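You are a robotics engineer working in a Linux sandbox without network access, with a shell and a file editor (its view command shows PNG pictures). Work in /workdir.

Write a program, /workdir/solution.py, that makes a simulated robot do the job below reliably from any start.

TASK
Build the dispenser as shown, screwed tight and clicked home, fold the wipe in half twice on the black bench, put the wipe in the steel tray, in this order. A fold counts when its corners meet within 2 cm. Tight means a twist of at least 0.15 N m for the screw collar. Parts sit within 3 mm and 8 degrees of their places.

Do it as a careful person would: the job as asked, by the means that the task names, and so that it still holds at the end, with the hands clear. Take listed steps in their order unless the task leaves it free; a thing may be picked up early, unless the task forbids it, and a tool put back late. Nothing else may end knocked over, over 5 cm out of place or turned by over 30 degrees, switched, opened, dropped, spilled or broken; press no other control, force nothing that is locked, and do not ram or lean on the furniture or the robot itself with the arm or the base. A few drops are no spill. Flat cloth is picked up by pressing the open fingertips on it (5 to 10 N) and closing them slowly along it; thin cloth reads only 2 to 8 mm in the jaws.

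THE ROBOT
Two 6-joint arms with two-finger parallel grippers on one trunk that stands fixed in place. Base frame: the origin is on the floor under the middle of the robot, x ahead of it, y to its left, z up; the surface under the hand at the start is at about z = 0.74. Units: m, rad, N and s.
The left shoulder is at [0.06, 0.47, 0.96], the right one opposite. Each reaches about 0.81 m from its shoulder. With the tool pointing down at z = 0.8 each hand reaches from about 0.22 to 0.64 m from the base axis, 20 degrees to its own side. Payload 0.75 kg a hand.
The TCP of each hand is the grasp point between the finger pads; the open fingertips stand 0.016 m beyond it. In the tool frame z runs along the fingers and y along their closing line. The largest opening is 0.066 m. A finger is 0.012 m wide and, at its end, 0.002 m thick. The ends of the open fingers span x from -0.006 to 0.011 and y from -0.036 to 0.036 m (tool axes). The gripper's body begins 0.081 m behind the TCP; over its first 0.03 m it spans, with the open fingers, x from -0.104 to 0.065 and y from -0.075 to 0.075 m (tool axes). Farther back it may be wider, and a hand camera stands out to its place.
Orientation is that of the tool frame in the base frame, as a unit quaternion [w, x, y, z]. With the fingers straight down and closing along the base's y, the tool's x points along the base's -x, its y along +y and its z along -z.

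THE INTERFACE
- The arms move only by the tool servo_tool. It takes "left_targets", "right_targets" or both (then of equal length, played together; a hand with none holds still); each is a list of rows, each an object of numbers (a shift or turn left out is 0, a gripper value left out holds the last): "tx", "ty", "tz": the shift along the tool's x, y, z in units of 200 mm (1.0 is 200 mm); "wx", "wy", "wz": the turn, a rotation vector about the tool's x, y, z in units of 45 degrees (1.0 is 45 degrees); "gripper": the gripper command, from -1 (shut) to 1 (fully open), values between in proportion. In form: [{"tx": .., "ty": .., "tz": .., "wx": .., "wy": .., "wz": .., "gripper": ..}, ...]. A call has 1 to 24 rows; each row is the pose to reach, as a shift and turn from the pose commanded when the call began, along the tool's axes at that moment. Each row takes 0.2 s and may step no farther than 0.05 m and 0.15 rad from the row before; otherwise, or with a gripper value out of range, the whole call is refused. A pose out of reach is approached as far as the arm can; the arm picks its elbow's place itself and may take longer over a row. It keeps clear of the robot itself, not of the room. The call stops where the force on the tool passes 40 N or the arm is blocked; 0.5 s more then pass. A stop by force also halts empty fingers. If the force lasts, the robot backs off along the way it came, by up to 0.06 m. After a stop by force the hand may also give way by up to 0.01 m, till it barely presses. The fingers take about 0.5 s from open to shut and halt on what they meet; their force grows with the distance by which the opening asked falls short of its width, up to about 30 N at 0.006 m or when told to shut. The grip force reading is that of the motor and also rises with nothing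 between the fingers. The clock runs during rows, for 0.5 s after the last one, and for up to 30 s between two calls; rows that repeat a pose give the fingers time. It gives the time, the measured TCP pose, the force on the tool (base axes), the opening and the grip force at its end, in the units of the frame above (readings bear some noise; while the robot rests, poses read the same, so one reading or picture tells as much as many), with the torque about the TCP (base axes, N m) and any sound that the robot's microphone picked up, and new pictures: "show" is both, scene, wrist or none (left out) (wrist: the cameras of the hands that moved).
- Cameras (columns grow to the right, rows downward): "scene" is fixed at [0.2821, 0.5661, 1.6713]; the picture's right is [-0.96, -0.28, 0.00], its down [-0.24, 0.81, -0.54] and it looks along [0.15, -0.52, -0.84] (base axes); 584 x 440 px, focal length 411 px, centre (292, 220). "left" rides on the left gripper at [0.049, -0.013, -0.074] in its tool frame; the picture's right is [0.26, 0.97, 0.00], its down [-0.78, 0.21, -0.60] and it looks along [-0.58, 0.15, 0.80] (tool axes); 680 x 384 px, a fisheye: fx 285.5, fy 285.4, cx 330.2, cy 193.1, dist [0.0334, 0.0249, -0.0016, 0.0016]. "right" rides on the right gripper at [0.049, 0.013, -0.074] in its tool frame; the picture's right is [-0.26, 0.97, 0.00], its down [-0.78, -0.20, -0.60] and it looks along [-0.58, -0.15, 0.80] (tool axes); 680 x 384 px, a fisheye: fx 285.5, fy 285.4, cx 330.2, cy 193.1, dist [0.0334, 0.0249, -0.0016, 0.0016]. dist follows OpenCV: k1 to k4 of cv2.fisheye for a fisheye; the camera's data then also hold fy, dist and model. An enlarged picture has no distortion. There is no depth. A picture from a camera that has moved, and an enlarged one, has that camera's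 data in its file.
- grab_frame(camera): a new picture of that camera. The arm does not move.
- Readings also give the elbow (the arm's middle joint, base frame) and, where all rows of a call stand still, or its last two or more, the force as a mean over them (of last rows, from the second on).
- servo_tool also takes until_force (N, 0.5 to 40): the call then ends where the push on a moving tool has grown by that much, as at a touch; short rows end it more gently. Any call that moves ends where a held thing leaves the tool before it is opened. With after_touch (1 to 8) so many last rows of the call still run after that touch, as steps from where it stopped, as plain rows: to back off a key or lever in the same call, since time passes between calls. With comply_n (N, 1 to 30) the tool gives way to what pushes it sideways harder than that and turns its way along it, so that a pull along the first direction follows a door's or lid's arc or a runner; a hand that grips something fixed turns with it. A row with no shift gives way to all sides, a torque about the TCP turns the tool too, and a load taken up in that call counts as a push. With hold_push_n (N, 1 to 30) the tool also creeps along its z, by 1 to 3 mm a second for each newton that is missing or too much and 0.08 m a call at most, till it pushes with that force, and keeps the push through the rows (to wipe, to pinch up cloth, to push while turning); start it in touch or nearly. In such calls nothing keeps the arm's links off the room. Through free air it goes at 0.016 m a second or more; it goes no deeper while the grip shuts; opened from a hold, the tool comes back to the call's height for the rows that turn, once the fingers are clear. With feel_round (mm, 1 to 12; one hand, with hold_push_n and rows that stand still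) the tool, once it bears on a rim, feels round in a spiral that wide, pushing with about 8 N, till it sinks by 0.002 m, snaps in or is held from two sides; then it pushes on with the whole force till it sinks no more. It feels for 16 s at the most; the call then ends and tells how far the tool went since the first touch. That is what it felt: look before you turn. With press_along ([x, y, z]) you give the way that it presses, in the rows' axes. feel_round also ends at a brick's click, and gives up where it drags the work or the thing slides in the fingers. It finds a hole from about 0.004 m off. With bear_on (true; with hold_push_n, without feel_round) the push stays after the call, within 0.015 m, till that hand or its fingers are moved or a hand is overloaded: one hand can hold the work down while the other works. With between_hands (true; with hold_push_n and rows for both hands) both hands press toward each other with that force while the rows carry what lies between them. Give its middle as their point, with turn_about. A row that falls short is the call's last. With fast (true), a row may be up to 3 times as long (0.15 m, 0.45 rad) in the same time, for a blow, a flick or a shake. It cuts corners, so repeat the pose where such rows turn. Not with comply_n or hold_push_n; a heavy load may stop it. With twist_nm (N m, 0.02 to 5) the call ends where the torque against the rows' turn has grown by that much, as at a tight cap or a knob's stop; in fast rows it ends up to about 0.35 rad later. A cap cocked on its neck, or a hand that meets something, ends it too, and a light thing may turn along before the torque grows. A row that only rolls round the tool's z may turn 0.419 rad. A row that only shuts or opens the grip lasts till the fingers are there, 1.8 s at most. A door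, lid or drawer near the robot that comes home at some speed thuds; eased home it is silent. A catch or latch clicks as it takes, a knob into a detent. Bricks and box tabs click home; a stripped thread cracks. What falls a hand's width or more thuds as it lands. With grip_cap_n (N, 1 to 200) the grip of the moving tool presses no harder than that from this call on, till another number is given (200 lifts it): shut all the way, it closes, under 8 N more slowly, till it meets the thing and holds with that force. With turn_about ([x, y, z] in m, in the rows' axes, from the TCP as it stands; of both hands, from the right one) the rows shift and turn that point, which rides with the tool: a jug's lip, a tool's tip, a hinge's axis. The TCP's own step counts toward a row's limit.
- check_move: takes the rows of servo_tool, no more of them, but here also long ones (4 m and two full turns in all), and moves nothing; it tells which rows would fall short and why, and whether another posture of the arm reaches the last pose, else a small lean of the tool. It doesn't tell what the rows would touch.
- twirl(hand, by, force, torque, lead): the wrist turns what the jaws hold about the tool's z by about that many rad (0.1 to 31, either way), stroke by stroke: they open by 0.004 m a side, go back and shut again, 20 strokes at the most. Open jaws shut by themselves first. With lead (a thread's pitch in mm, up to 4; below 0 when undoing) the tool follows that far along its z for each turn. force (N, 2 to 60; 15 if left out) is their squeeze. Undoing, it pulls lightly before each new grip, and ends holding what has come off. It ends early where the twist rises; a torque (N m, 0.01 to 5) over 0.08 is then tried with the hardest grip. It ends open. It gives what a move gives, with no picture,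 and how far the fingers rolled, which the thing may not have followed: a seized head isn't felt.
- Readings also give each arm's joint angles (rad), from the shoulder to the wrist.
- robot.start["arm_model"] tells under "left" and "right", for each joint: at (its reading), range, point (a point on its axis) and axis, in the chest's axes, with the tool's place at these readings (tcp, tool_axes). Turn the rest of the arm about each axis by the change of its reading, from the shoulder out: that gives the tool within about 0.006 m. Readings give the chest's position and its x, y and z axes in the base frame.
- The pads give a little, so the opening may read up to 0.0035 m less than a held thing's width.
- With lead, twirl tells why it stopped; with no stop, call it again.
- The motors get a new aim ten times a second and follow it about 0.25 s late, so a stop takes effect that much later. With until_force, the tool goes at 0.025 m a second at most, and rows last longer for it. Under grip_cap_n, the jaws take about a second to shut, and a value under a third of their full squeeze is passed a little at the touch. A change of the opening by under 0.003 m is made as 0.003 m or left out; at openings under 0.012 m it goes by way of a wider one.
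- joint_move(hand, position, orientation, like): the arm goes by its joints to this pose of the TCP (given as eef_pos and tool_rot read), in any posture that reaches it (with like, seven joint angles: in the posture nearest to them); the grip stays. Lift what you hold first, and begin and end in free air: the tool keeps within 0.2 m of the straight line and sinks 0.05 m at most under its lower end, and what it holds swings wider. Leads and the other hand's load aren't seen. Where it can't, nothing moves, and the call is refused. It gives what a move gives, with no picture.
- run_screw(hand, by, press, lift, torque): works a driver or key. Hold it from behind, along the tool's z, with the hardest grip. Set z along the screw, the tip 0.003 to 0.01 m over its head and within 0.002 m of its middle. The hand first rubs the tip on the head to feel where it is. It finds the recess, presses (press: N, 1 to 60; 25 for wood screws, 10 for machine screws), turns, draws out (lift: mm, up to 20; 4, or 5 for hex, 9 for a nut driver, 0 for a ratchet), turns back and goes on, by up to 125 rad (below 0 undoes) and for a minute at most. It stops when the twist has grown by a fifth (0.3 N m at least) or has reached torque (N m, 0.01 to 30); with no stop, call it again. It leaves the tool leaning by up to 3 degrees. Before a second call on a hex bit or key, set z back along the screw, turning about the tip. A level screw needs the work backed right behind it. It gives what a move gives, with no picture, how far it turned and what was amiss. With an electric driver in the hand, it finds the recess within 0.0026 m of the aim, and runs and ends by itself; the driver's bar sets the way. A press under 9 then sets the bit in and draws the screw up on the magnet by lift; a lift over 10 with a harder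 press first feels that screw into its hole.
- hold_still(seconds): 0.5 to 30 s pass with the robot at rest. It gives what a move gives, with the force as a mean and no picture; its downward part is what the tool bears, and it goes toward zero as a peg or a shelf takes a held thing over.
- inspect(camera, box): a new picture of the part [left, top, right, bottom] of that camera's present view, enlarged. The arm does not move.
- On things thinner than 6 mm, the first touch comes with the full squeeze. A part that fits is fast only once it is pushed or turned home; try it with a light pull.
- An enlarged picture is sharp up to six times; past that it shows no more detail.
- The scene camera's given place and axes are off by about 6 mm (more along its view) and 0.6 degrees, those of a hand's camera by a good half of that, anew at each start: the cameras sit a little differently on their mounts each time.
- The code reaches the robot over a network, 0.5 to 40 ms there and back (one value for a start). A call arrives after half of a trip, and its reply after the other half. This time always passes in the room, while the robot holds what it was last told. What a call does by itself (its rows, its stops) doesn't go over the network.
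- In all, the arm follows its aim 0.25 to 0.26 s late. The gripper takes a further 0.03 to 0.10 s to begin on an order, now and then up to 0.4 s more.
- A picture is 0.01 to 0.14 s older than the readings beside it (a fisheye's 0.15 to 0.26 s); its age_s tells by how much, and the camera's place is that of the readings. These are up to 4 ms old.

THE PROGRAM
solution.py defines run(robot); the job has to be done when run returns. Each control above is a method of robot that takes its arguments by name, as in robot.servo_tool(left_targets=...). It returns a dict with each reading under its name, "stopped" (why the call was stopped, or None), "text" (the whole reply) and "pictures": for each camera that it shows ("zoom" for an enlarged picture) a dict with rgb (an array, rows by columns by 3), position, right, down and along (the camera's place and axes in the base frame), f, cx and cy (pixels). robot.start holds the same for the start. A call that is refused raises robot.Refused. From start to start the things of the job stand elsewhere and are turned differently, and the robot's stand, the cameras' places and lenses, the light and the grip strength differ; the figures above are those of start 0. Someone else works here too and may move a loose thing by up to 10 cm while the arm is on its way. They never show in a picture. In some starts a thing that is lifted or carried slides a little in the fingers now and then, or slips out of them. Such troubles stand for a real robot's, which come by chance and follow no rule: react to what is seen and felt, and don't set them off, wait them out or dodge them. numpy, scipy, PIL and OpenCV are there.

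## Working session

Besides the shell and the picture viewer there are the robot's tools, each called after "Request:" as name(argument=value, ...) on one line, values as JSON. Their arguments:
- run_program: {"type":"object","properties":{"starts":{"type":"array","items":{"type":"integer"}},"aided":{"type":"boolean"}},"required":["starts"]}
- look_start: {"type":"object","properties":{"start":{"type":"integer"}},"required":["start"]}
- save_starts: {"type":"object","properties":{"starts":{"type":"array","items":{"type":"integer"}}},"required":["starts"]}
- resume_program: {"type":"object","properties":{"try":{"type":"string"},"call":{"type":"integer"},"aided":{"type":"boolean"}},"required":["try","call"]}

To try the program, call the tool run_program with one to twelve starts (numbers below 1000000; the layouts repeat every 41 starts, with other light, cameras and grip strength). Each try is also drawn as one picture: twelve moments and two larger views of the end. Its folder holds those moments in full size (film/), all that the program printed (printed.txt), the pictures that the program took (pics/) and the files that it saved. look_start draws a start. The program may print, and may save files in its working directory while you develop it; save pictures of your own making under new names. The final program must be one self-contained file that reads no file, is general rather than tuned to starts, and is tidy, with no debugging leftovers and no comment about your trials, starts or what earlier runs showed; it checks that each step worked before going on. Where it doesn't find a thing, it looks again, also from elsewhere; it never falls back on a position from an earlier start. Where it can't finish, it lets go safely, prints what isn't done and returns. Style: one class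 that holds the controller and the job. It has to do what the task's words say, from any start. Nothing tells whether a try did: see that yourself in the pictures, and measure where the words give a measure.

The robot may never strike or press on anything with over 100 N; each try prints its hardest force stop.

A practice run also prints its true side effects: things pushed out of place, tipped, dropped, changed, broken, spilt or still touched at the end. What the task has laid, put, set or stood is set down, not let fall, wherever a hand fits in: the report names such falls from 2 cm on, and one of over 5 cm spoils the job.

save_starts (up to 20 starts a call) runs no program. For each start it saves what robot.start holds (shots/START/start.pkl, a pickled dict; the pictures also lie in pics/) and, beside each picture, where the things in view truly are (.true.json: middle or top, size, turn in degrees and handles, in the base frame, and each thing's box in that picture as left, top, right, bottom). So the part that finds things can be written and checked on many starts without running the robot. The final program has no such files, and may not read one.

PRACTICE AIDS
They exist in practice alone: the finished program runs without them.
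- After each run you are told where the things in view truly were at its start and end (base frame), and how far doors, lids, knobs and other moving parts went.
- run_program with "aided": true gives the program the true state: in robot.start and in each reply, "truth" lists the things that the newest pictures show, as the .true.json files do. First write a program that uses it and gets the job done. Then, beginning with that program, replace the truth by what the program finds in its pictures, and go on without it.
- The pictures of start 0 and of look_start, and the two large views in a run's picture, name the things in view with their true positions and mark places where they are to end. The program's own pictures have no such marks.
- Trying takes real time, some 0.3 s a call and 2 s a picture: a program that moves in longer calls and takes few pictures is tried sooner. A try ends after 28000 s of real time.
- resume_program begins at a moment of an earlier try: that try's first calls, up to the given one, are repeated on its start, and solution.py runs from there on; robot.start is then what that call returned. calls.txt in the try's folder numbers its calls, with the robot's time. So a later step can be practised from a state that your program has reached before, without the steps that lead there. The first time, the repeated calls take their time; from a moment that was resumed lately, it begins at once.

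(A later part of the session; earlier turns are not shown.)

```bash
cd /workdir && cat src/00_head.py src/05_shapes.py src/06_parts.py src/10_class.py
```

```text
"""Build the alcohol dispenser, fold the wipe twice and lay it in the steel tray.

Poses are 4 x 4 matrices in the base frame; units are m, rad and N.
"""
from types import SimpleNamespace as Record

import cv2
import numpy as np
from scipy import ndimage
from scipy.spatial import ConvexHull, cKDTree
from scipy.spatial.transform import Rotation

X, Y, Z = np.eye(3)
BENCH = 0.74                # height of the bench top
FINGERTIP = 0.016           # how far the fingertips stand beyond the TCP
OPENING = 0.066             # largest opening of the jaws
PARTS_AREA = (0.50, 0.27), (0.31, 0.37)     # middle and half sizes of where things are looked for
WIPE_AREA = (0.48, -0.08), (0.20, 0.28)
TRAY_AREA = (0.48, -0.38), (0.20, 0.24)
LEAFLET_AREA = (0.82, 0.15), (0.16, 0.30)
STATIONS = {    # where the hands look from: x, y, z, yaw, lean and the azimuth of the lean
    'left': [(0.36, 0.24, 0.98, 0.0, 0.2, 3.1), (0.42, 0.12, 0.97, 0.9, 0.3, -1.6), (0.52, 0.32, 0.96, 1.3, 0.35, -0.3),
             (0.55, 0.46, 0.97, 0.1, 0.2, 3.1), (0.34, 0.50, 0.97, -0.4, 0.35, 2.8), (0.33, 0.35, 0.96, -1.6, 0.25, 1.6),
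             (0.56, 0.33, 0.95, -2.1, 0.35, 0.3), (0.47, 0.13, 0.98, -0.6, 0.1, -0.6), (0.44, 0.38, 0.98, 0.0, 0.1, 3.1)],
    'right': [(0.42, -0.35, 0.98, -0.9, 0.2, 2.2), (0.42, -0.42, 0.98, 0.6, 0.25, -2.2),
              (0.52, -0.22, 0.97, 1.7, 0.3, -0.5), (0.36, -0.12, 1.0, 1.2, 0.25, -2.4),
              (0.40, -0.06, 1.0, 0.0, 0.15, 2.5), (0.50, -0.05, 0.96, -1.2, 0.35, 1.2)]}
ROW_KEYS = ('tx', 'ty', 'tz', 'wx', 'wy', 'wz')


def unit(v):
    v = np.asarray(v, float)
    return v / np.maximum(np.linalg.norm(v, axis=-1, keepdims=True), 1e-12)


def norm(v):
    return np.linalg.norm(v, axis=-1)


def wrap(angle, period=2 * np.pi):
    return (angle + period / 2) % period - period / 2


def heading(angle):
    return np.array([np.cos(angle), np.sin(angle), 0.0])


def azimuth(v):
    return np.arctan2(v[1], v[0])


def turn(vector):
    """Rotation matrix of a rotation vector."""
    return cv2.Rodrigues(np.asarray(vector, float))[0]


def turn_vector(matrix):
    return Rotation.from_matrix(matrix).as_rotvec()


def angle_between(A, B):
    return np.arccos(np.clip((np.sum(A[:3, :3] * B[:3, :3]) - 1) / 2, -1, 1))


def pose(position=(0, 0, 0), rotation=np.eye(3)):
    T = np.eye(4)
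    T[:3, :3], T[:3, 3] = rotation, position
    return T


def inverse(T):
    return pose(-T[:3, :3].T @ T[:3, 3], T[:3, :3].T)


def apply(T, points):
    return np.asarray(points) @ T[:3, :3].T + T[:3, 3]


def shifted(T, shift):
    return pose(T[:3, 3] + shift, T[:3, :3])


def turned(T, vector, centre=None):
    """The pose turned by a rotation vector (base axes) about a point, by default its own origin."""
    centre = T[:3, 3] if centre is None else centre
    R = turn(vector)
    return pose(centre + R @ (T[:3, 3] - centre), R @ T[:3, :3])


def offset(A, B, point=(0, 0, 0)):
    """How far a point that rides with a pose shifts, and how far the pose turns, from A to B."""
    return np.r_[apply(B, point) - apply(A, point), turn_vector(B[:3, :3] @ A[:3, :3].T)]


def swing(a, b):
    """Shortest rotation vector that takes direction a to direction b."""
    axis = np.cross(a, b)
    return unit(axis) * np.arctan2(norm(axis), np.dot(a, b))


def downward(yaw, lean=0.0, toward=0.0):
    """Tool axes with the fingers down, turned by yaw, the fingers then leant toward an azimuth."""
    return turn(np.cross(heading(toward), Z) * lean) @ turn(Z * yaw) @ np.diag([-1.0, 1.0, -1.0])


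def ring(z, radius, half=(0, 0), centre=(0, 0), count=48):
    """A circle at height z, or a rectangle with corners of that radius; given in mm."""
    angles = (np.arange(count) + 0.5) * 2 * np.pi / count
    spokes = np.c_[np.cos(angles), np.sin(angles)]
    return np.c_[spokes * radius + np.sign(spokes) * half + centre, np.full(count, z)] / 1000


def lathe(*profile, half=(0, 0)):
    """Vertices of a convex body from (z, radius) pairs in mm."""
    return np.vstack([ring(z, radius, half) for z, radius in profile])


def block(xs, ys, zs):
    return np.array([[x, y, z] for x in xs for y in ys for z in zs]) / 1000


def faces(vertices):
    return np.unique(ConvexHull(vertices).equations.round(6), axis=0)


def surface_points(vertices, spacing):
    """Points spread over a convex body."""
    points = []
    for a, b, c in vertices[ConvexHull(vertices).simplices]:
        count = int(max(norm(b - a), norm(c - a)) / spacing) + 1
        points += [a + ((b - a) * i + (c - a) * k) / count for i in range(count + 1) for k in range(count + 1 - i)]
    return np.array(points)[np.unique(np.round(np.array(points) / spacing), axis=0, return_index=True)[1]]


def shape(bodies, lines=(), sunk=(), mouth=None, middle=0.0, hue=None, marks=(), blur=1.2, sides=0,
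          rest=np.eye(4)):
    """Convex bodies, the edges drawn on them, and edges seen only through a round mouth (z, radius).

    marks are loops inside which it is brighter or more coloured (1) or darker (-1), true to within blur.
    rest is its pose on a level surface; it then looks the same from so many sides (0: from all).
    """
    corners, middle = np.vstack([*bodies, *lines]), Z * middle / 1000
    size = norm(corners - middle).max()
    skin = np.vstack([surface_points(body, max(0.004, size / 14)) for body in bodies] or lines)
    return Record(bodies=bodies, faces=[faces(body) for body in bodies], lines=list(lines), sunk=list(sunk),
                  mouth=mouth, middle=middle, hue=hue, marks=marks, blur=blur / 1000, sides=sides, rest=rest,
                  corners=corners, size=size, skin=skin)


def depth_in(form, T, point):
    """How deep a point lies inside a shape at this pose; below zero it is outside."""
    local = np.r_[apply(inverse(T), point), 1]
    return max((-(planes @ local).max() for planes in form.faces), default=-1.0)


def pierces(planes, points, eye, skin=0.00015, behind=0.0):
    """Which lines of sight, from the eye to the points and so far behind them, pass through a convex body."""
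    way = eye - points
    height = points @ planes[:, :3].T + planes[:, 3] + skin
    slope = way @ planes[:, :3].T
    cut = -height / np.where(np.abs(slope) < 1e-12, 1e-12, slope)
    enter = np.maximum(np.where(slope <= -1e-12, cut, -np.inf).max(1), -behind / norm(way))
    leave = np.minimum(np.where(slope > -1e-12, cut, np.inf).min(1), 1.0)
    return enter < leave


def resample(loop, spacing):
    """Evenly spaced points and tangents along a closed polygon."""
    steps = np.roll(loop, -1, axis=0) - loop
    ends = np.cumsum(norm(steps))
    count = max(8, int(ends[-1] / spacing))
    along = (np.arange(count) + 0.5) * ends[-1] / count
    i = np.searchsorted(ends, along)
    tangents = unit(steps[i])
    return loop[i] + steps[i] - tangents * (ends[i] - along)[:, None], tangents
def square(z, half):
    return ring(z, 0, (half, half), count=4)


def labels(half_width, distance, heights):
    """Outlines of the bands of a label on each of four walls."""
    return [np.array([[distance, -half_width, low], [distance, half_width, low], [distance, half_width, high],
                      [distance, -half_width, high]]) / 1000 @ turn(Z * wall * np.pi / 2).T
            for wall in range(4) for low, high in zip(heights, heights[1:])]


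FORMS = {
    'bottle': shape([np.vstack([lathe((0, 1.9), (2, 3.85), (67.3, 3.85), (69.3, 2.35), half=(22.2, 22.2)),
                                ring(72, 15.1)]), lathe((72, 15.1), (85, 15.2), (85.9, 14.7))],
                    [ring(85.9, 9)] + labels(20.1, 26.15, (27.6, 53.3, 59.8)), middle=43, hue=(34, 14), sides=4,
                    marks=[(square(62, 27), 1)], blur=4),
    'pump': shape([lathe((-72.4, 2.8), (-30.2, 2.8)), lathe((-30.2, 2.8), (-24.1, 7.6), (0, 7.6)),
                   lathe((0, 14.5), (2.1, 14.5)), lathe((2.1, 6.2), (33.2, 6.2), (33.7, 5.7)),
                   lathe((33.7, 3.2), (40, 3.2), (40.5, 2.7))], middle=-16, sides=1,
                  rest=pose(Z * 0.0143, turn(Y * np.radians(80.9))),
                  marks=[(ring(7, 0, (21, 2.8), (-50, 0), 4), 1), (ring(13, 0, (13, 7.6), (-14, 0), 4), 1),
                         (ring(13, 0, (2, 14), (1, 0), 4), 1), (ring(18, 0, (16, 4), (20, 0), 4), 1)]),
    'stem': shape([lathe((33.7, 3.2), (39.3, 3.2), (40.5, 2))], [ring(40.5, 2), ring(39.3, 3.2), ring(33.7, 5.45)],
                  middle=36),
    'collar': shape([lathe((0, 20.9), (10.8, 20.9), (13.1, 20.6), (13.8, 20.3))], [ring(13.7, 20.4), ring(13.8, 7.35)],
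                    middle=7, hue=(0, 16), marks=[(ring(10, 21), 1)], blur=3),
    'sleeve': shape([lathe((0, 10.5), (0.6, 11.15), (24.5, 11.15), (25.1, 10.55))],
                    [ring(25.1, 10.55), ring(25.1, 7.4), ring(24.5, 6.8)], [ring(0.6, 6.8)], mouth=(0.0245, 0.0065),
                    middle=12.5, hue=(152, 25), marks=[(ring(16, 12), 1)], blur=3),
    'dish': shape([lathe((0, 7), (8.5, 22.8), (20, 23.55))],
                  [ring(20, 23.55), ring(20, 22.2)], [ring(13.5, 17)], mouth=(0.02, 0.0217), middle=14,
                  marks=[(ring(20, 23.5), 1)]),
    'cover': shape([lathe((0, 27.2), (12.2, 27.2), (13.95, 26.45), (14.7, 24.7))], middle=7.5, hue=(214, 20),
                   marks=[(ring(10, 27.5), 1)], blur=3),
    'nest': shape([block((-32, 32), (-46.2, 46.2), (0, 1.6)), block((-32.1, 32.1), (-32.1, 32.1), (1.6, 21.5))],
                  [square(21.5, 32.1), square(21.5, 28)], middle=15, sides=2,
                  marks=[(square(21.5, 32), 1), (ring(1.6, 0, (32, 46), count=4), 1)]),
    'stand': shape([lathe((0, 28), (4.8, 28)), lathe((4.8, 14), (78.9, 14))],
                   [ring(4.8, 28), ring(78.9, 14), ring(78.9, 9.1)], middle=40,
                   marks=[(ring(4.8, 28), 1), (ring(78.9, 14), 1), (ring(78.9, 9.1), -1)]),
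    'tray': shape([lathe((0, 6), (22, 10), half=(100, 100))], [ring(22, 10, (100, 100))], middle=11, sides=4,
                  marks=[(ring(22, 10, (100, 100)), 1)], blur=4),
    'leaflet': shape([np.vstack([block((-96, 96), (-210, 210), (0,)), block((-2, 2), (-210, 210), (265,))])],
                     middle=100, sides=2, marks=[(ring(0, 0, (96, 210), count=4), 1)], blur=5),
    'wipe': shape([block((-152, 152), (-152, 152), (0, 1))], hue=(195, 30), sides=4, marks=[(square(1, 152), 1)],
                  blur=12),
    'corner': shape([], [np.array([[0, 0, 1], [22, 0, 1], [0, 0, 1], [0, 22, 1]]) / 1000], middle=1, sides=1,
                    marks=[(np.array([[0, 0, 1], [30, 0, 1], [0, 30, 1]]) / 1000, 1.6)], blur=1.5),
}

# The hand in its tool frame; the finger is the one on the side of +y, with the jaws shut.
FINGER = [np.vstack([block((-1, 9), (0, 2), (16,)), block((-27, 20), (6, 25), (-50,))]),
          block((-28, 28), (6, 27), (-78, -47))]
PALM = [block((-22, 22), (-78, 78), (-108, -75)), block((15, 66), (-26, 26), (-97, -68)),
        block((-117, -20), (-27, 27), (-142, -94)), block((-42, 42), (-42, 42), (-250, -85))]
PAD = np.array([0.0035, 0, 0.012])       # middle of the gripping ends of the fingers
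HUB = np.array([0, 0, 0.012])            # the point between them that stays put when the wrist rolls
TIP = np.array([0.004, 0, FINGERTIP])    # middle of the fingertips
FINGER_FACES, PALM_FACES = [faces(body) for body in FINGER], [faces(body) for body in PALM]
ROBOT_STAND = surface_points(block((120, 185), (-620, 620), (740, 835)), 0.02)

# Where a part may be gripped: height on its axis and width there. It is fitted with the first of these grips.
GRIPS = {'bottle': [(0.078, 0.029)], 'pump': [(0.019, 0.012), (-0.014, 0.0145), (-0.040, 0.005)],
         'collar': [(0.007, 0.040)], 'sleeve': [(0.014, 0.021)], 'dish': [(0.014, 0.046)], 'cover': [(0.007, 0.053)]}

# The dispenser from the bottom up. A part is aimed at onto, to within play, and ends seat above that one's origin. So
# far above the seat it clears the work (clear) and may catch on an edge (rim). A push fit is pressed at its floor.
STEPS = {
    'bottle': Record(onto='nest', play=0.003, seat=0.004, clear=0.0175, rim=0.0175, floor=None),
    'pump': Record(onto='bottle', play=0.006, seat=0.086, clear=0.0725, rim=0.0725, floor=None),
    'collar': Record(onto='stem', play=0.0018, seat=-0.003, clear=0.0435, rim=0.025, floor=None),
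    'sleeve': Record(onto='stem', play=0.0016, seat=0.005, clear=0.0355, rim=0.0287, floor=None),
    'dish': Record(onto='stem', play=0.0015, seat=0.0337, clear=0.0068, rim=0.0068, floor=0.0135),
    'cover': Record(onto='dish', play=0.002, seat=0.0137, clear=0.0063, rim=0.0063, floor=0.0147),
}
AWKWARD = 5.0                   # a part whose grasp costs more than this is first moved to a better spot
LEAD = 0.003 / (2 * np.pi)      # how far the collar sinks for each radian
COLLAR_HOME = -0.009            # its height over the pump's origin when it is right down



# What may be wrong with an arm's readings, as standard deviations: joint zeros, place of the shoulder,
# place and turn of the camera on the hand.
ARM_ERRORS = np.array([0.012, 0.008, 0.008, 0.05, 0.04, 0.055] + [0.007] * 3 + [0.004] * 3 + [0.006] * 3)
STIFFNESS = np.array([43, 265, 227, 10, 37, 10.4])     # of the joints, N m per rad


class Unfinished(Exception):
    """A step of the job can't be done."""


class Mishap(Exception):
    """Something has gone wrong that another attempt may put right."""


class DispenserJob:
    """The controller and the job."""

    def __init__(self, robot):
        self.robot = robot
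        self.left, self.right = self.arms = [self.describe_arm(name) for name in ('left', 'right')]
        self.places = {}        # where each thing that isn't in a hand stands
        self.sightings = []     # what the cameras have seen of these places
        self.missing = {}       # where things that have gone astray were last
        self.built = []         # the parts that are in their places
        self.ground = None      # outline of the part of the bench where they stood
        self.sounds = ''        # what the microphone has picked up during the present step

    @staticmethod
    def given_pose(picture):
        axes = np.array([picture['right'], picture['down'], picture['along']]).T
        return pose(picture['position'], Rotation.from_matrix(axes).as_matrix())
```

```bash
cd /workdir && cat src/20_arm.py src/30_vision.py
```

```text
    # ------------------------------------------------------------------ kinematics

    def describe_arm(self, name):
        """Geometry, friction estimate and calibration of one arm."""
        start = self.robot.start
        model = start['arm_model'][name]
        used = [0, 1, 3, 4, 5, 6]
        at = np.array(model['at'])[used]
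        axes = np.array(model['axis'])[used]
        _, shoulder, elbow, _, wrist, _ = np.array(model['point'])[used]
        upper, fore, hand = elbow - shoulder, wrist - elbow, np.array(model['tcp']) - wrist
        arm = Record(
            name=name, shoulder=shoulder + start['chest position'], lengths=norm([upper, fore, hand]),
            crook=np.arctan2(upper[:2] @ unit((wrist - shoulder)[:2]), upper[2]) - at[1],
            signs=np.sign([axes[0, 2], 1, 1, axes[3] @ fore, 1, axes[5] @ hand]),
            limits=np.array(model['range'])[used],
            sag=np.array([0, -0.009, -0.004, 0, 0, 0]),                     # middle of each joint's dead band
            play=np.array([0.0065, 0.012, 0.009, 0.003, 0.0025, 0.0055]),   # half of its width
            unsure=False,                                                   # the robot has changed its own aim
            errors=np.zeros(len(ARM_ERRORS)), held=None, rested=True,
            balance=self.white_balance(start['pictures'][name]['rgb']))
        self.note_readings(arm, start)
        arm.command = arm.q + arm.sag
        arm.mount = inverse(self.forward(arm, arm.q)) @ self.given_pose(start['pictures'][name])
        arm.lens = self.make_view(arm, start['pictures'][name])
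        return arm

    @staticmethod
    def forward(arm, q):
        """Tool pose at these joint angles."""
        upper, fore, hand = arm.lengths
        a, b = q[1] + arm.crook, q[1] + q[2]
        waist = turn(Z * q[0])
        R = waist @ turn(Y * b) @ turn(Z * q[3]) @ turn(Y * q[4]) @ turn(Z * q[5])
        wrist = waist @ [upper * np.sin(a) + fore * np.sin(b), 0, upper * np.cos(a) + fore * np.cos(b)]
        return pose(arm.shoulder + wrist + hand * R[:, 2], R)

    @staticmethod
    def backward(arm, T):
        """Joint angles (elbow up, wrist bent down) for a tool pose; the arm is stretched if it is too far."""
        upper, fore, hand = arm.lengths
        wrist = T[:3, 3] - hand * T[:3, 2] - arm.shoulder
        reach = min(norm(wrist), upper + fore - 1e-6)
        zenith = np.arctan2(norm(wrist[:2]), wrist[2])
        a = zenith - np.arccos((upper ** 2 + reach ** 2 - fore ** 2) / (2 * upper * reach))
        b = zenith + np.arccos((fore ** 2 + reach ** 2 - upper ** 2) / (2 * fore * reach))
        W = (turn(Z * azimuth(wrist)) @ turn(Y * b)).T @ T[:3, :3]
        return np.array([azimuth(wrist), a - arm.crook, b - a + arm.crook, np.arctan2(W[1, 2], W[0, 2]),
                         np.arccos(np.clip(W[2, 2], -1, 1)), np.arctan2(W[2, 1], -W[2, 0])])

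    def tool(self, arm, q=None, errors=None):
        """Where the tool truly is at these (or the present) joint readings."""
        q = arm.q if q is None else q
        errors = arm.errors if errors is None else errors
        return shifted(self.forward(arm, q + errors[:6]), errors[6:9])

    def joints(self, arm, T):
        """The joint readings at which the tool truly has this pose."""
        return self.backward(arm, shifted(T, -arm.errors[6:9])) - arm.errors[:6]

    def strain(self, arm, T):
        """How awkward a pose is for the arm: 0 is easy, 1 or more is not to be used."""
        q = self.joints(arm, T)
        bend = q[2] - arm.crook
        room = np.minimum(q - arm.limits[:, 0], arm.limits[:, 1] - q)
        room[2] = 1.0
        return max(0.0, (0.85 - bend) / 0.4, (bend - 2.2) / 0.35, (0.7 - q[4]) / 0.52, (0.4 - room.min()) / 0.33)

    # ------------------------------------------------------------------ motion

    def note_readings(self, arm, reply):
        w, x, y, z = reply[arm.name + '_tool_rot']
        arm.q = self.backward(arm, pose(reply[arm.name + '_eef_pos'], Rotation.from_quat([x, y, z, w]).as_matrix()))
        arm.posture = list(reply[arm.name + '_joint angles'])
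        arm.width = reply[arm.name + '_grip_width']
        arm.force = np.array(reply.get(arm.name + '_mean force', reply[arm.name + '_contact_force']))
        arm.torque = np.array(reply[arm.name + '_ft_torque'])

    def call(self, control, **arguments):
        """Use one of the robot's controls and note what it reads afterwards."""
        reply = getattr(self.robot, control)(**arguments)
        self.sounds += str(reply.get('heard') or '')
        for arm in self.arms:
            self.note_readings(arm, reply)
        return reply

    def drive(self, moves, free=True, relax=False, steady=False, **options):
        """Play joint paths of equal length, given as (arm, joint rows, openings or None).

        Each joint is aimed past its target by its dead band; with steady, the way of the whole path counts for
        that. In free air what is left over teaches the band. With relax the aim ends in the middle of the band,
        where the joint doesn't creep.
        """
        plans, pushes = [], []
        for arm, path, openings in moves:
            way = np.vstack([arm.q, path])
            index, span = np.arange(1, len(way)), len(way) if steady else 2
            ahead = way[np.minimum(index + span, len(path))] - way[np.maximum(index - span - 1, 0)]
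            push = np.clip(ahead / 0.0015, -1, 1) ** 3
            aims = way[1:] + arm.sag + arm.play * push
            plans.append((arm, np.vstack([aims, aims[-1], way[-1] + arm.sag]) if relax else aims, openings))
            pushes.append(push[-1])
        reply = self.play(plans, **options)
        for (arm, path, _), push in zip(moves, pushes):
            if free and not arm.unsure:
                miss = np.clip(path[-1] - arm.q, -0.015, 0.015) * (np.abs(push) > 0.9)
                arm.sag += miss * [0.4, 0.4, 0.4, 0.3, 0.2, 0.3]
                arm.play = np.clip(arm.play + 0.08 * miss * push, 0.001, 0.02)
        return reply

    def play(self, plans, **options):
        """Send the motors these aims, given as (arm, joint rows, openings or None), leading in to the first."""
        jumps = [offset(self.forward(arm, arm.command), self.forward(arm, aims[0])) for arm, aims, _ in plans]
        lead = np.linspace(0, 1, int(max(max(norm(j[:3]) / 0.04, norm(j[3:]) / 0.13) for j in jumps)) + 2)[1:-1, None]
        plans = [(arm, np.vstack([arm.command + lead * (aims[0] - arm.command), aims]), openings)
                 for arm, aims, openings in plans]
        for first in range(0, len(plans[0][1]), 24):
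            targets = {}
            for arm, aims, openings in plans:
                origin = inverse(self.forward(arm, arm.command))
                rows = targets[arm.name + '_targets'] = []
                for i, aim in enumerate(aims[first:first + 24], first):
                    step = origin @ self.forward(arm, aim)
                    values = np.r_[step[:3, 3] / 0.2, turn_vector(step[:3, :3]) / (np.pi / 4)]
                    rows.append(dict(zip(ROW_KEYS, values.tolist())))
                    if openings is not None:
                        rows[-1]['gripper'] = self.grip_value(np.take(openings, i, mode='clip'))
            reply = self.call('servo_tool', **targets, **options)
            for arm, aims, _ in plans:
                arm.command, arm.rested = aims[first:first + 24][-1].copy(), False
                if reply['stopped'] or 'hold_push_n' in options or 'out of reach' in reply['text']:
                    arm.command, arm.unsure = arm.q + arm.sag, True
            if reply['stopped']:
                break
        for arm, _, _ in plans:
            self.check_grip(arm, reply)
        return reply

    @staticmethod
    def grip_value(opening):
        return float(np.clip(2 * opening / OPENING - 1, -1, 1))

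    def anchor(self, arm):
        """In free air, give the motors an aim that is known again."""
        if arm.unsure:
            aim = arm.q + arm.sag
            T = self.forward(arm, aim)
            x, y, z, w = Rotation.from_matrix(T[:3, :3]).as_quat().tolist()
            self.call('joint_move', hand=arm.name, position=T[:3, 3].tolist(), orientation=[w, x, y, z], like=arm.posture)
            self.note('anchor', aim - arm.sag - arm.q)  # dev
            arm.command, arm.unsure, arm.rested = aim, False, False

    def line(self, arm, goal, start=None, speed=0.034, rows=None):
        """Joint rows along the straight line to a pose, easing off at the end; speed is the longest step."""
        start = self.tool(arm) if start is None else start
        first, last = self.joints(arm, start), self.joints(arm, goal)

        def between(s):
            return pose(start[:3, 3] + s * (goal - start)[:3, 3], self.tool(arm, first + s * (last - first))[:3, :3])

        shares = np.linspace(0, 1, 13)
        poses = [between(s) for s in shares]
        effort = np.cumsum([0] + [max(norm((b - a)[:3, 3]) / speed, angle_between(a, b) / 0.105, 1e-6)
                                  for a, b in zip(poses, poses[1:])])
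        steps = self.eased(rows or effort[-1]) * effort[-1]
        return np.array([self.joints(arm, between(s)) for s in np.interp(steps, effort, shares)])

    @staticmethod
    def eased(length):
        """Fractions of a way that is so many full steps long, with short first and last steps."""
        steps = np.r_[0.6, np.ones(max(0, int(np.ceil(length - 1.4)))), 0.6, 0.2]
        return np.cumsum(steps) / steps.sum()

    def move(self, arm, goal, opening=None, speed=0.034, **options):
        return self.drive([(arm, self.line(arm, goal, speed=speed), opening)], **options)

    def nudge(self, arm, point, shift):
        """Shift a point of the tool a little by three joints alone; friction keeps the others just where they are."""
        here, joints = self.tool(arm), np.eye(6)[[1, 3, 4]]
        effect = np.array([offset(here, self.tool(arm, arm.q + 1e-3 * joint), point)[:3] for joint in joints]) * 1e3
        change = np.linalg.solve(effect @ effect.T + 4e-4 * np.eye(3), effect @ shift) @ joints
        shares = np.linspace(0, 1, int(norm(shift) / 0.003) + 2)[1:]
        return self.drive([(arm, arm.q + np.outer(shares, change), None)], free=False, relax=True, steady=True)

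    @staticmethod
    def slant(arm, point):
        """The way that a point goes, for each unit of depth, when the shoulder alone lowers it."""
        lever = point - arm.shoulder
        return heading(azimuth(lever)) * lever[2] / norm(lever[:2]) - Z

    def settle(self, arm, goal, point, tolerance):
        """Bring a point of the tool, which is near its place, right there."""
        slant = self.slant(arm, apply(goal, point))
        for _ in range(7):
            miss = offset(self.tool(arm), goal, point)[:3]
            aside = miss + slant * miss[2]
            self.note('settle', aside[:2], miss[2] * 1000)  # dev
            if norm(aside) < tolerance and abs(miss[2]) < 0.0018:
                break
            if norm(aside) < 0.0035:
                self.nudge(arm, point, miss if abs(miss[2]) > 0.0012 else aside)
            else:
                self.move(arm, goal, speed=0.015, relax=True)

    def jaws(self, arm, opening, **options):
        """Open or shut the jaws where the hand stands."""
        rows = [{'gripper': self.grip_value(opening)}] * 2
        return self.call('servo_tool', **{arm.name + '_targets': rows}, **options)

    def loading(self, arm, point, force=0.0, twist=0.0):
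        """How far to aim each joint ahead for a point of the tool to bear straight down and to twist clockwise."""
        here = self.tool(arm)
        effect = np.array([offset(here, self.tool(arm, arm.q - nudge), point) for nudge in 1e-4 * np.eye(6)]) * 1e4
        return (force * effect[:, 2] + twist * effect[:, 5]) / STIFFNESS

    def press(self, arm, point, force, twist=0.0):
        """Load what the tool touches or holds."""
        shares = np.r_[np.linspace(0, 1, int(force / 3) + 2)[1:], 1]
        path = arm.q + np.outer(shares, self.loading(arm, point, force, twist))
        return self.drive([(arm, path, None)], free=False, steady=True)

    def ease(self, arm):
        """Let the arm stand without pushing."""
        return self.drive([(arm, [arm.q], None)], free=False)

    # ------------------------------------------------------------------ cameras

    def make_view(self, arm, picture):
        """A hand camera's picture with the readings that belong to it."""
        q = self.backward(arm, self.given_pose(picture) @ inverse(arm.mount))
        return Record(arm=arm, q=q, width=arm.width, rgb=picture['rgb'] * arm.balance, dist=picture.get('dist'),
                      focal=np.array([picture['f'], picture.get('fy', picture['f'])]),
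                      centre=np.array([picture['cx'], picture['cy']]) - 0.5, pose=self.camera(arm, q))

    def look(self, arm, points=None):
        """A picture from the resting hand, enlarged round these points if any are given."""
        if not arm.rested:
            self.call('hold_still', seconds=0.5)
            arm.rested = True
        if points is None:
            return self.make_view(arm, self.robot.grab_frame(camera=arm.name)['pictures'][arm.name])
        whole = self.imagine(arm, self.tool(arm))
        limit = np.array(whole.rgb.shape[1::-1])
        pixels = np.clip(self.project(whole, points), 0, limit)
        half = np.clip(np.ptp(pixels, axis=0).max() / 2 + 18, 56, limit[1] / 2)
        middle = np.clip((pixels.min(0) + pixels.max(0)) / 2, half, limit - half)
        reply = self.robot.inspect(camera=arm.name, box=np.r_[middle - half, middle + half].round().tolist())
        return self.make_view(arm, reply['pictures']['zoom'])

    def imagine(self, arm, T):
        """The geometry of the view that the hand would have at this pose."""
        q = self.joints(arm, T)
        return Record(**{**vars(arm.lens), 'q': q, 'width': arm.width, 'pose': self.camera(arm, q)})

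    @staticmethod
    def white_balance(rgb):
        """Gains that take the colour cast out of a picture of mostly grey things."""
        pixels = rgb[(rgb.min(2) > 35) & (rgb.max(2) < 160)].astype(np.float32)
        return 1 / np.median(pixels / pixels.mean(1, keepdims=True), axis=0)

    def camera(self, arm, q=None, errors=None):
        """Where the hand's camera truly is."""
        errors = arm.errors if errors is None else errors
        return self.tool(arm, q, errors) @ turned(shifted(arm.mount, errors[9:12]), errors[12:15])

    @staticmethod
    def project(view, points):
        p = apply(inverse(view.pose), points)
        if view.dist is None:
            return p[..., :2] / np.maximum(p[..., 2:], 1e-6) * view.focal + view.centre
        angle = np.arctan2(norm(p[..., :2]), p[..., 2])
        bent = angle * np.polyval([*view.dist[::-1], 1.0], angle ** 2)
        return unit(p[..., :2]) * bent[..., None] * view.focal + view.centre

    @staticmethod
    def rays(view, pixels):
        """Directions (base axes) in which these pixels look."""
        p = (np.asarray(pixels, float) - view.centre) / view.focal
        if view.dist is None:
            angle = np.arctan(norm(p))
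        else:
            table = np.linspace(0, 1.5, 600)
            angle = np.interp(norm(p), table * np.polyval([*view.dist[::-1], 1.0], table ** 2), table)
        local = np.concatenate([unit(p) * np.sin(angle)[..., None], np.cos(angle)[..., None]], axis=-1)
        return local @ view.pose[:3, :3].T

    def on_plane(self, view, pixels, height):
        rays, eye = self.rays(view, pixels), view.pose[:3, 3]
        return eye + rays * ((height - eye[2]) / np.minimum(rays[..., 2:], -0.02))

    def in_sight(self, view, points, margin=3):
        """Which points lie in the picture and not behind the hand's own fingers."""
        pixels = self.project(view, points)
        rows, columns = view.rgb.shape[:2]
        seen = np.all((pixels > margin) & (pixels < np.array([columns, rows]) - 1 - margin), axis=-1)
        seen &= unit(points - view.pose[:3, 3]) @ view.pose[:3, 2] > np.cos(1.08)
        to_tool = inverse(self.tool(view.arm, view.q))
        local, eye = apply(to_tool, points), apply(to_tool, view.pose[:3, 3])
        for side in (1, -1):
            for planes in FINGER_FACES:
                mirror, gap = np.array([1, side, 1]), Y * view.width / 2
                seen &= ~pierces(planes, local * mirror - gap, eye * mirror - gap, skin=-0.001)
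        return seen

    @staticmethod
    def tint(rgb, hue):
        """How strongly (0 to 1) pixels have a hue, given as (degrees, tolerance)."""
        hsv = cv2.cvtColor(np.asarray(rgb, np.float32), cv2.COLOR_RGB2HSV)
        near = np.clip(2 - np.abs(wrap(hsv[..., 0] - hue[0], 360)) / hue[1] * 1.5, 0, 1)
        return near * hsv[..., 1] * hsv[..., 2] / (hsv[..., 2] + 15)

    # ------------------------------------------------------------------ fitting shapes to pictures

    def edges(self, view, form, T, others=(), count=130):
        """Visible edge points of a shape, their tangents (both in its frame), and which of them outline it."""
        eye = apply(inverse(T), view.pose[:3, 3])
        axes = turn(swing(Z, unit(form.middle - eye)))
        spacing = 2 * np.pi * form.size / count
        pieces = []
        for body in form.bodies:
            flat = (body - eye) @ axes
            hull = cv2.convexHull((flat[:, :2] / flat[:, 2:] * 1000).astype(np.float32), returnPoints=False)[:, 0]
            pieces.append(resample(body[hull], spacing))
        pieces += [resample(line, spacing) for line in form.lines + form.sunk]
        source = np.concatenate([np.full(len(points), i) for i, (points, _) in enumerate(pieces)])
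        points, tangents = (np.vstack(each) for each in zip(*pieces))
        seen, outline = np.ones(len(points), bool), source < len(form.bodies)
        for i, planes in enumerate(form.faces):
            seen &= ~pierces(planes, points, eye)
            outline &= (source == i) | ~pierces(planes, points, eye, skin=-0.0003, behind=1.0)
        if form.sunk:
            height, radius = form.mouth
            through = points + (eye - points) * ((height - points[:, 2]) / (eye[2] - points[:, 2]))[:, None]
            sunk = source >= len(form.bodies) + len(form.lines)
            seen[sunk] = (norm(through[sunk, :2]) < radius) & (eye[2] > height)
        placed = apply(T, points)
        seen &= self.in_sight(view, placed)
        for other, place in others:
            local = inverse(place)
            for planes in other.faces:
                seen &= ~pierces(planes, apply(local, placed), apply(local, view.pose[:3, 3]))
        return Record(points=points[seen], tangents=tangents[seen], outline=outline[seen], source=source[seen])

    def edge_pixels(self, view, edges, T):
        """Where edge points fall in the picture, and their normals, which point outward on the outline."""
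        pixels = self.project(view, apply(T, edges.points))
        along = unit(self.project(view, apply(T, edges.points + edges.tangents * 1e-4)) - pixels)
        return pixels, np.c_[along[:, 1], -along[:, 0]]

    def search(self, view, form, guesses, reach, others=()):
        """Slide each guessed pose over the picture, by up to reach; give the one that meets the edges best."""
        eye = view.pose[:3, 3]
        scale = view.focal[0] / norm(apply(guesses[0], form.middle) - eye)
        shrink = min(1.0, 1 / (scale * max(0.0005, reach / 30)))
        small = cv2.resize(view.rgb, None, fx=shrink, fy=shrink, interpolation=cv2.INTER_AREA)
        small = cv2.GaussianBlur(small, (0, 0), 0.7)
        span = int(np.ceil(reach * scale * shrink))
        fields = self.edge_directions(small)
        if form.hue:
            tint = self.tint(small, form.hue)
            slope = np.dstack([cv2.Sobel(tint, -1, 1, 0), cv2.Sobel(tint, -1, 0, 1)]) / 8
            fields = np.dstack([fields, -slope / (norm(slope)[..., None] + 0.04)])
        fields = np.pad(fields, ((span + 1, span + 1), (span + 1, span + 1), (0, 0)))
        best = (-np.inf, guesses[0])
        for T in guesses:
            edges = self.edges(view, form, T, others, count=80)
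            if len(edges.points) < 12:
                continue
            pixels, normals = self.edge_pixels(view, edges, T)
            weights = np.c_[normals[:, 0] ** 2 - normals[:, 1] ** 2, 2 * normals[:, 0] * normals[:, 1]]
            if form.hue:
                weights = np.c_[weights * ~edges.outline[:, None], 2 * normals * edges.outline[:, None]]
            total = np.zeros((2 * span + 1, 2 * span + 1), np.float32)
            for (u, v), weight in zip(np.round((pixels + 0.5) * shrink + 0.5).astype(int), weights.astype(np.float32)):
                total += fields[v:v + 2 * span + 1, u:u + 2 * span + 1] @ weight
            score = total.max() / (len(pixels) + 10)
            if score > best[0]:
                v, u = np.unravel_index(total.argmax(), total.shape)
                middle = apply(T, form.middle)
                ray = self.rays(view, self.project(view, middle) + (np.array([u, v]) - span) / shrink)
                best = (score, shifted(T, eye + ray * norm(middle - eye) - middle))
        return best[1]

    @staticmethod
    def edge_directions(image, contrast=3.0):
        """Edge strength (0 to 1) times the cosine and sine of twice the edge normal's angle."""
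        gx, gy = cv2.Sobel(image, -1, 1, 0) / 8, cv2.Sobel(image, -1, 0, 1) / 8
        field = np.dstack([(gx * gx - gy * gy).mean(2), (2 * gx * gy).mean(2)])
        return field / (norm(field)[..., None] + contrast ** 2)

    def find_edges(self, view, form, edges, pixels, normals, window):
        """For each edge point: how far along its normal (pixels) the picture shows an edge, and how clearly."""
        if not hasattr(view, 'smooth'):
            view.smooth = cv2.GaussianBlur(view.rgb, (0, 0), 1.0 if view.dist is None else 0.6)
        offsets = np.arange(-np.ceil(window) - 1.5, np.ceil(window) + 1.6, 0.5)
        colours = 0
        for aside in (-1.5, 0, 1.5):
            grid = (pixels + aside * normals[:, ::-1] * [1, -1])[:, None] + offsets[:, None] * normals[:, None]
            colours += cv2.remap(view.smooth, grid.astype(np.float32), None, cv2.INTER_LINEAR,
                                 borderMode=cv2.BORDER_REPLICATE) / 3
        slope = norm(colours[:, 2:] - colours[:, :-2]) / np.sqrt(3)
        clear = slope / (slope + 3.0)
        if form.hue:
            tint = self.tint(colours, form.hue)
            fall = ndimage.maximum_filter1d(np.maximum(tint[:, :-2] - tint[:, 2:], 0), 7, axis=1)
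            clear = np.where(edges.outline[:, None], fall / (fall + 0.04), clear)
        before, here, after = slope[:, :-2], slope[:, 1:-1], slope[:, 2:]
        clear = clear[:, 1:-1] * ((here >= before) & (here > after))
        offsets = offsets[2:-2]
        pick = np.arange(len(pixels)), (clear * np.exp(-0.5 * (offsets / window) ** 2)).argmax(1)
        curve = np.minimum(before[pick] - 2 * here[pick] + after[pick], -1e-6)
        return offsets[pick[1]] + 0.5 * np.clip((before[pick] - after[pick]) / (2 * curve), -0.5, 0.5), clear[pick]

    def fit(self, views, form, guess, spread, start=None, axes=np.eye(3), others=()):
        """Refine a pose on the edges in the views.

        spread holds the guess's standard deviations along and about the given axes. The result tells which
        share of the shape's visible edges the pictures bear out.
        """
        T = guess if start is None else start
        both = np.kron(np.eye(2), axes)
        prior = both @ np.diag(1 / np.square(spread)) @ both.T
        for slack in (0.002, 0.0015, 0.001, 0.0007, 0.0005, 0.0004):
            middle = apply(T, form.middle)
            effects, misses, clears, windows = [], [], [], []
            for view in views:
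                edges = self.edges(view, form, T, others)
                if len(edges.points) < 12:
                    continue
                pixels, normals = self.edge_pixels(view, edges, T)
                window = max(1.5, slack * view.focal[0] / norm(middle - view.pose[:3, 3]))
                miss, clear = self.find_edges(view, form, edges, pixels, normals, window)
                points = apply(T, edges.points)
                pull = np.array([((self.project(view, points + axis * 1e-4) - pixels) * normals).sum(1) * 1e4
                                 for axis in (X, Y, Z)]).T
                effects.append(np.c_[pull, np.cross(points - middle, pull)])
                misses.append(miss), clears.append(clear), windows.append(np.full(len(miss), window))
            if not effects:
                return Record(pose=T, support=0.0, count=0)
            effect, miss, clear, window = map(np.concatenate, (effects, misses, clears, windows))
            drift = np.r_[middle - apply(guess, form.middle), turn_vector(T[:3, :3] @ guess[:3, :3].T)]
            step = np.zeros(6)
            for softness in (1.0, 0.5, 0.3, 0.2):
                weight = 0.3 * clear ** 2 / (1 + ((miss - effect @ step) / np.maximum(window * softness, 0.5)) ** 2) ** 2
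                step = np.linalg.solve(effect.T @ (effect * weight[:, None]) + prior,
                                       effect.T @ (weight * miss) - prior @ drift)
            T = shifted(turned(T, step[3:], middle), step[:3])
        borne = (clear > 0.3) & (np.abs(miss - effect @ step) < np.maximum(0.8, window * 0.6))
        return Record(pose=T, support=borne.mean(), count=len(miss), firmness=effect.T @ (effect * weight[:, None]),
                      pull=effect.T @ (weight * (miss - effect @ step)))
```

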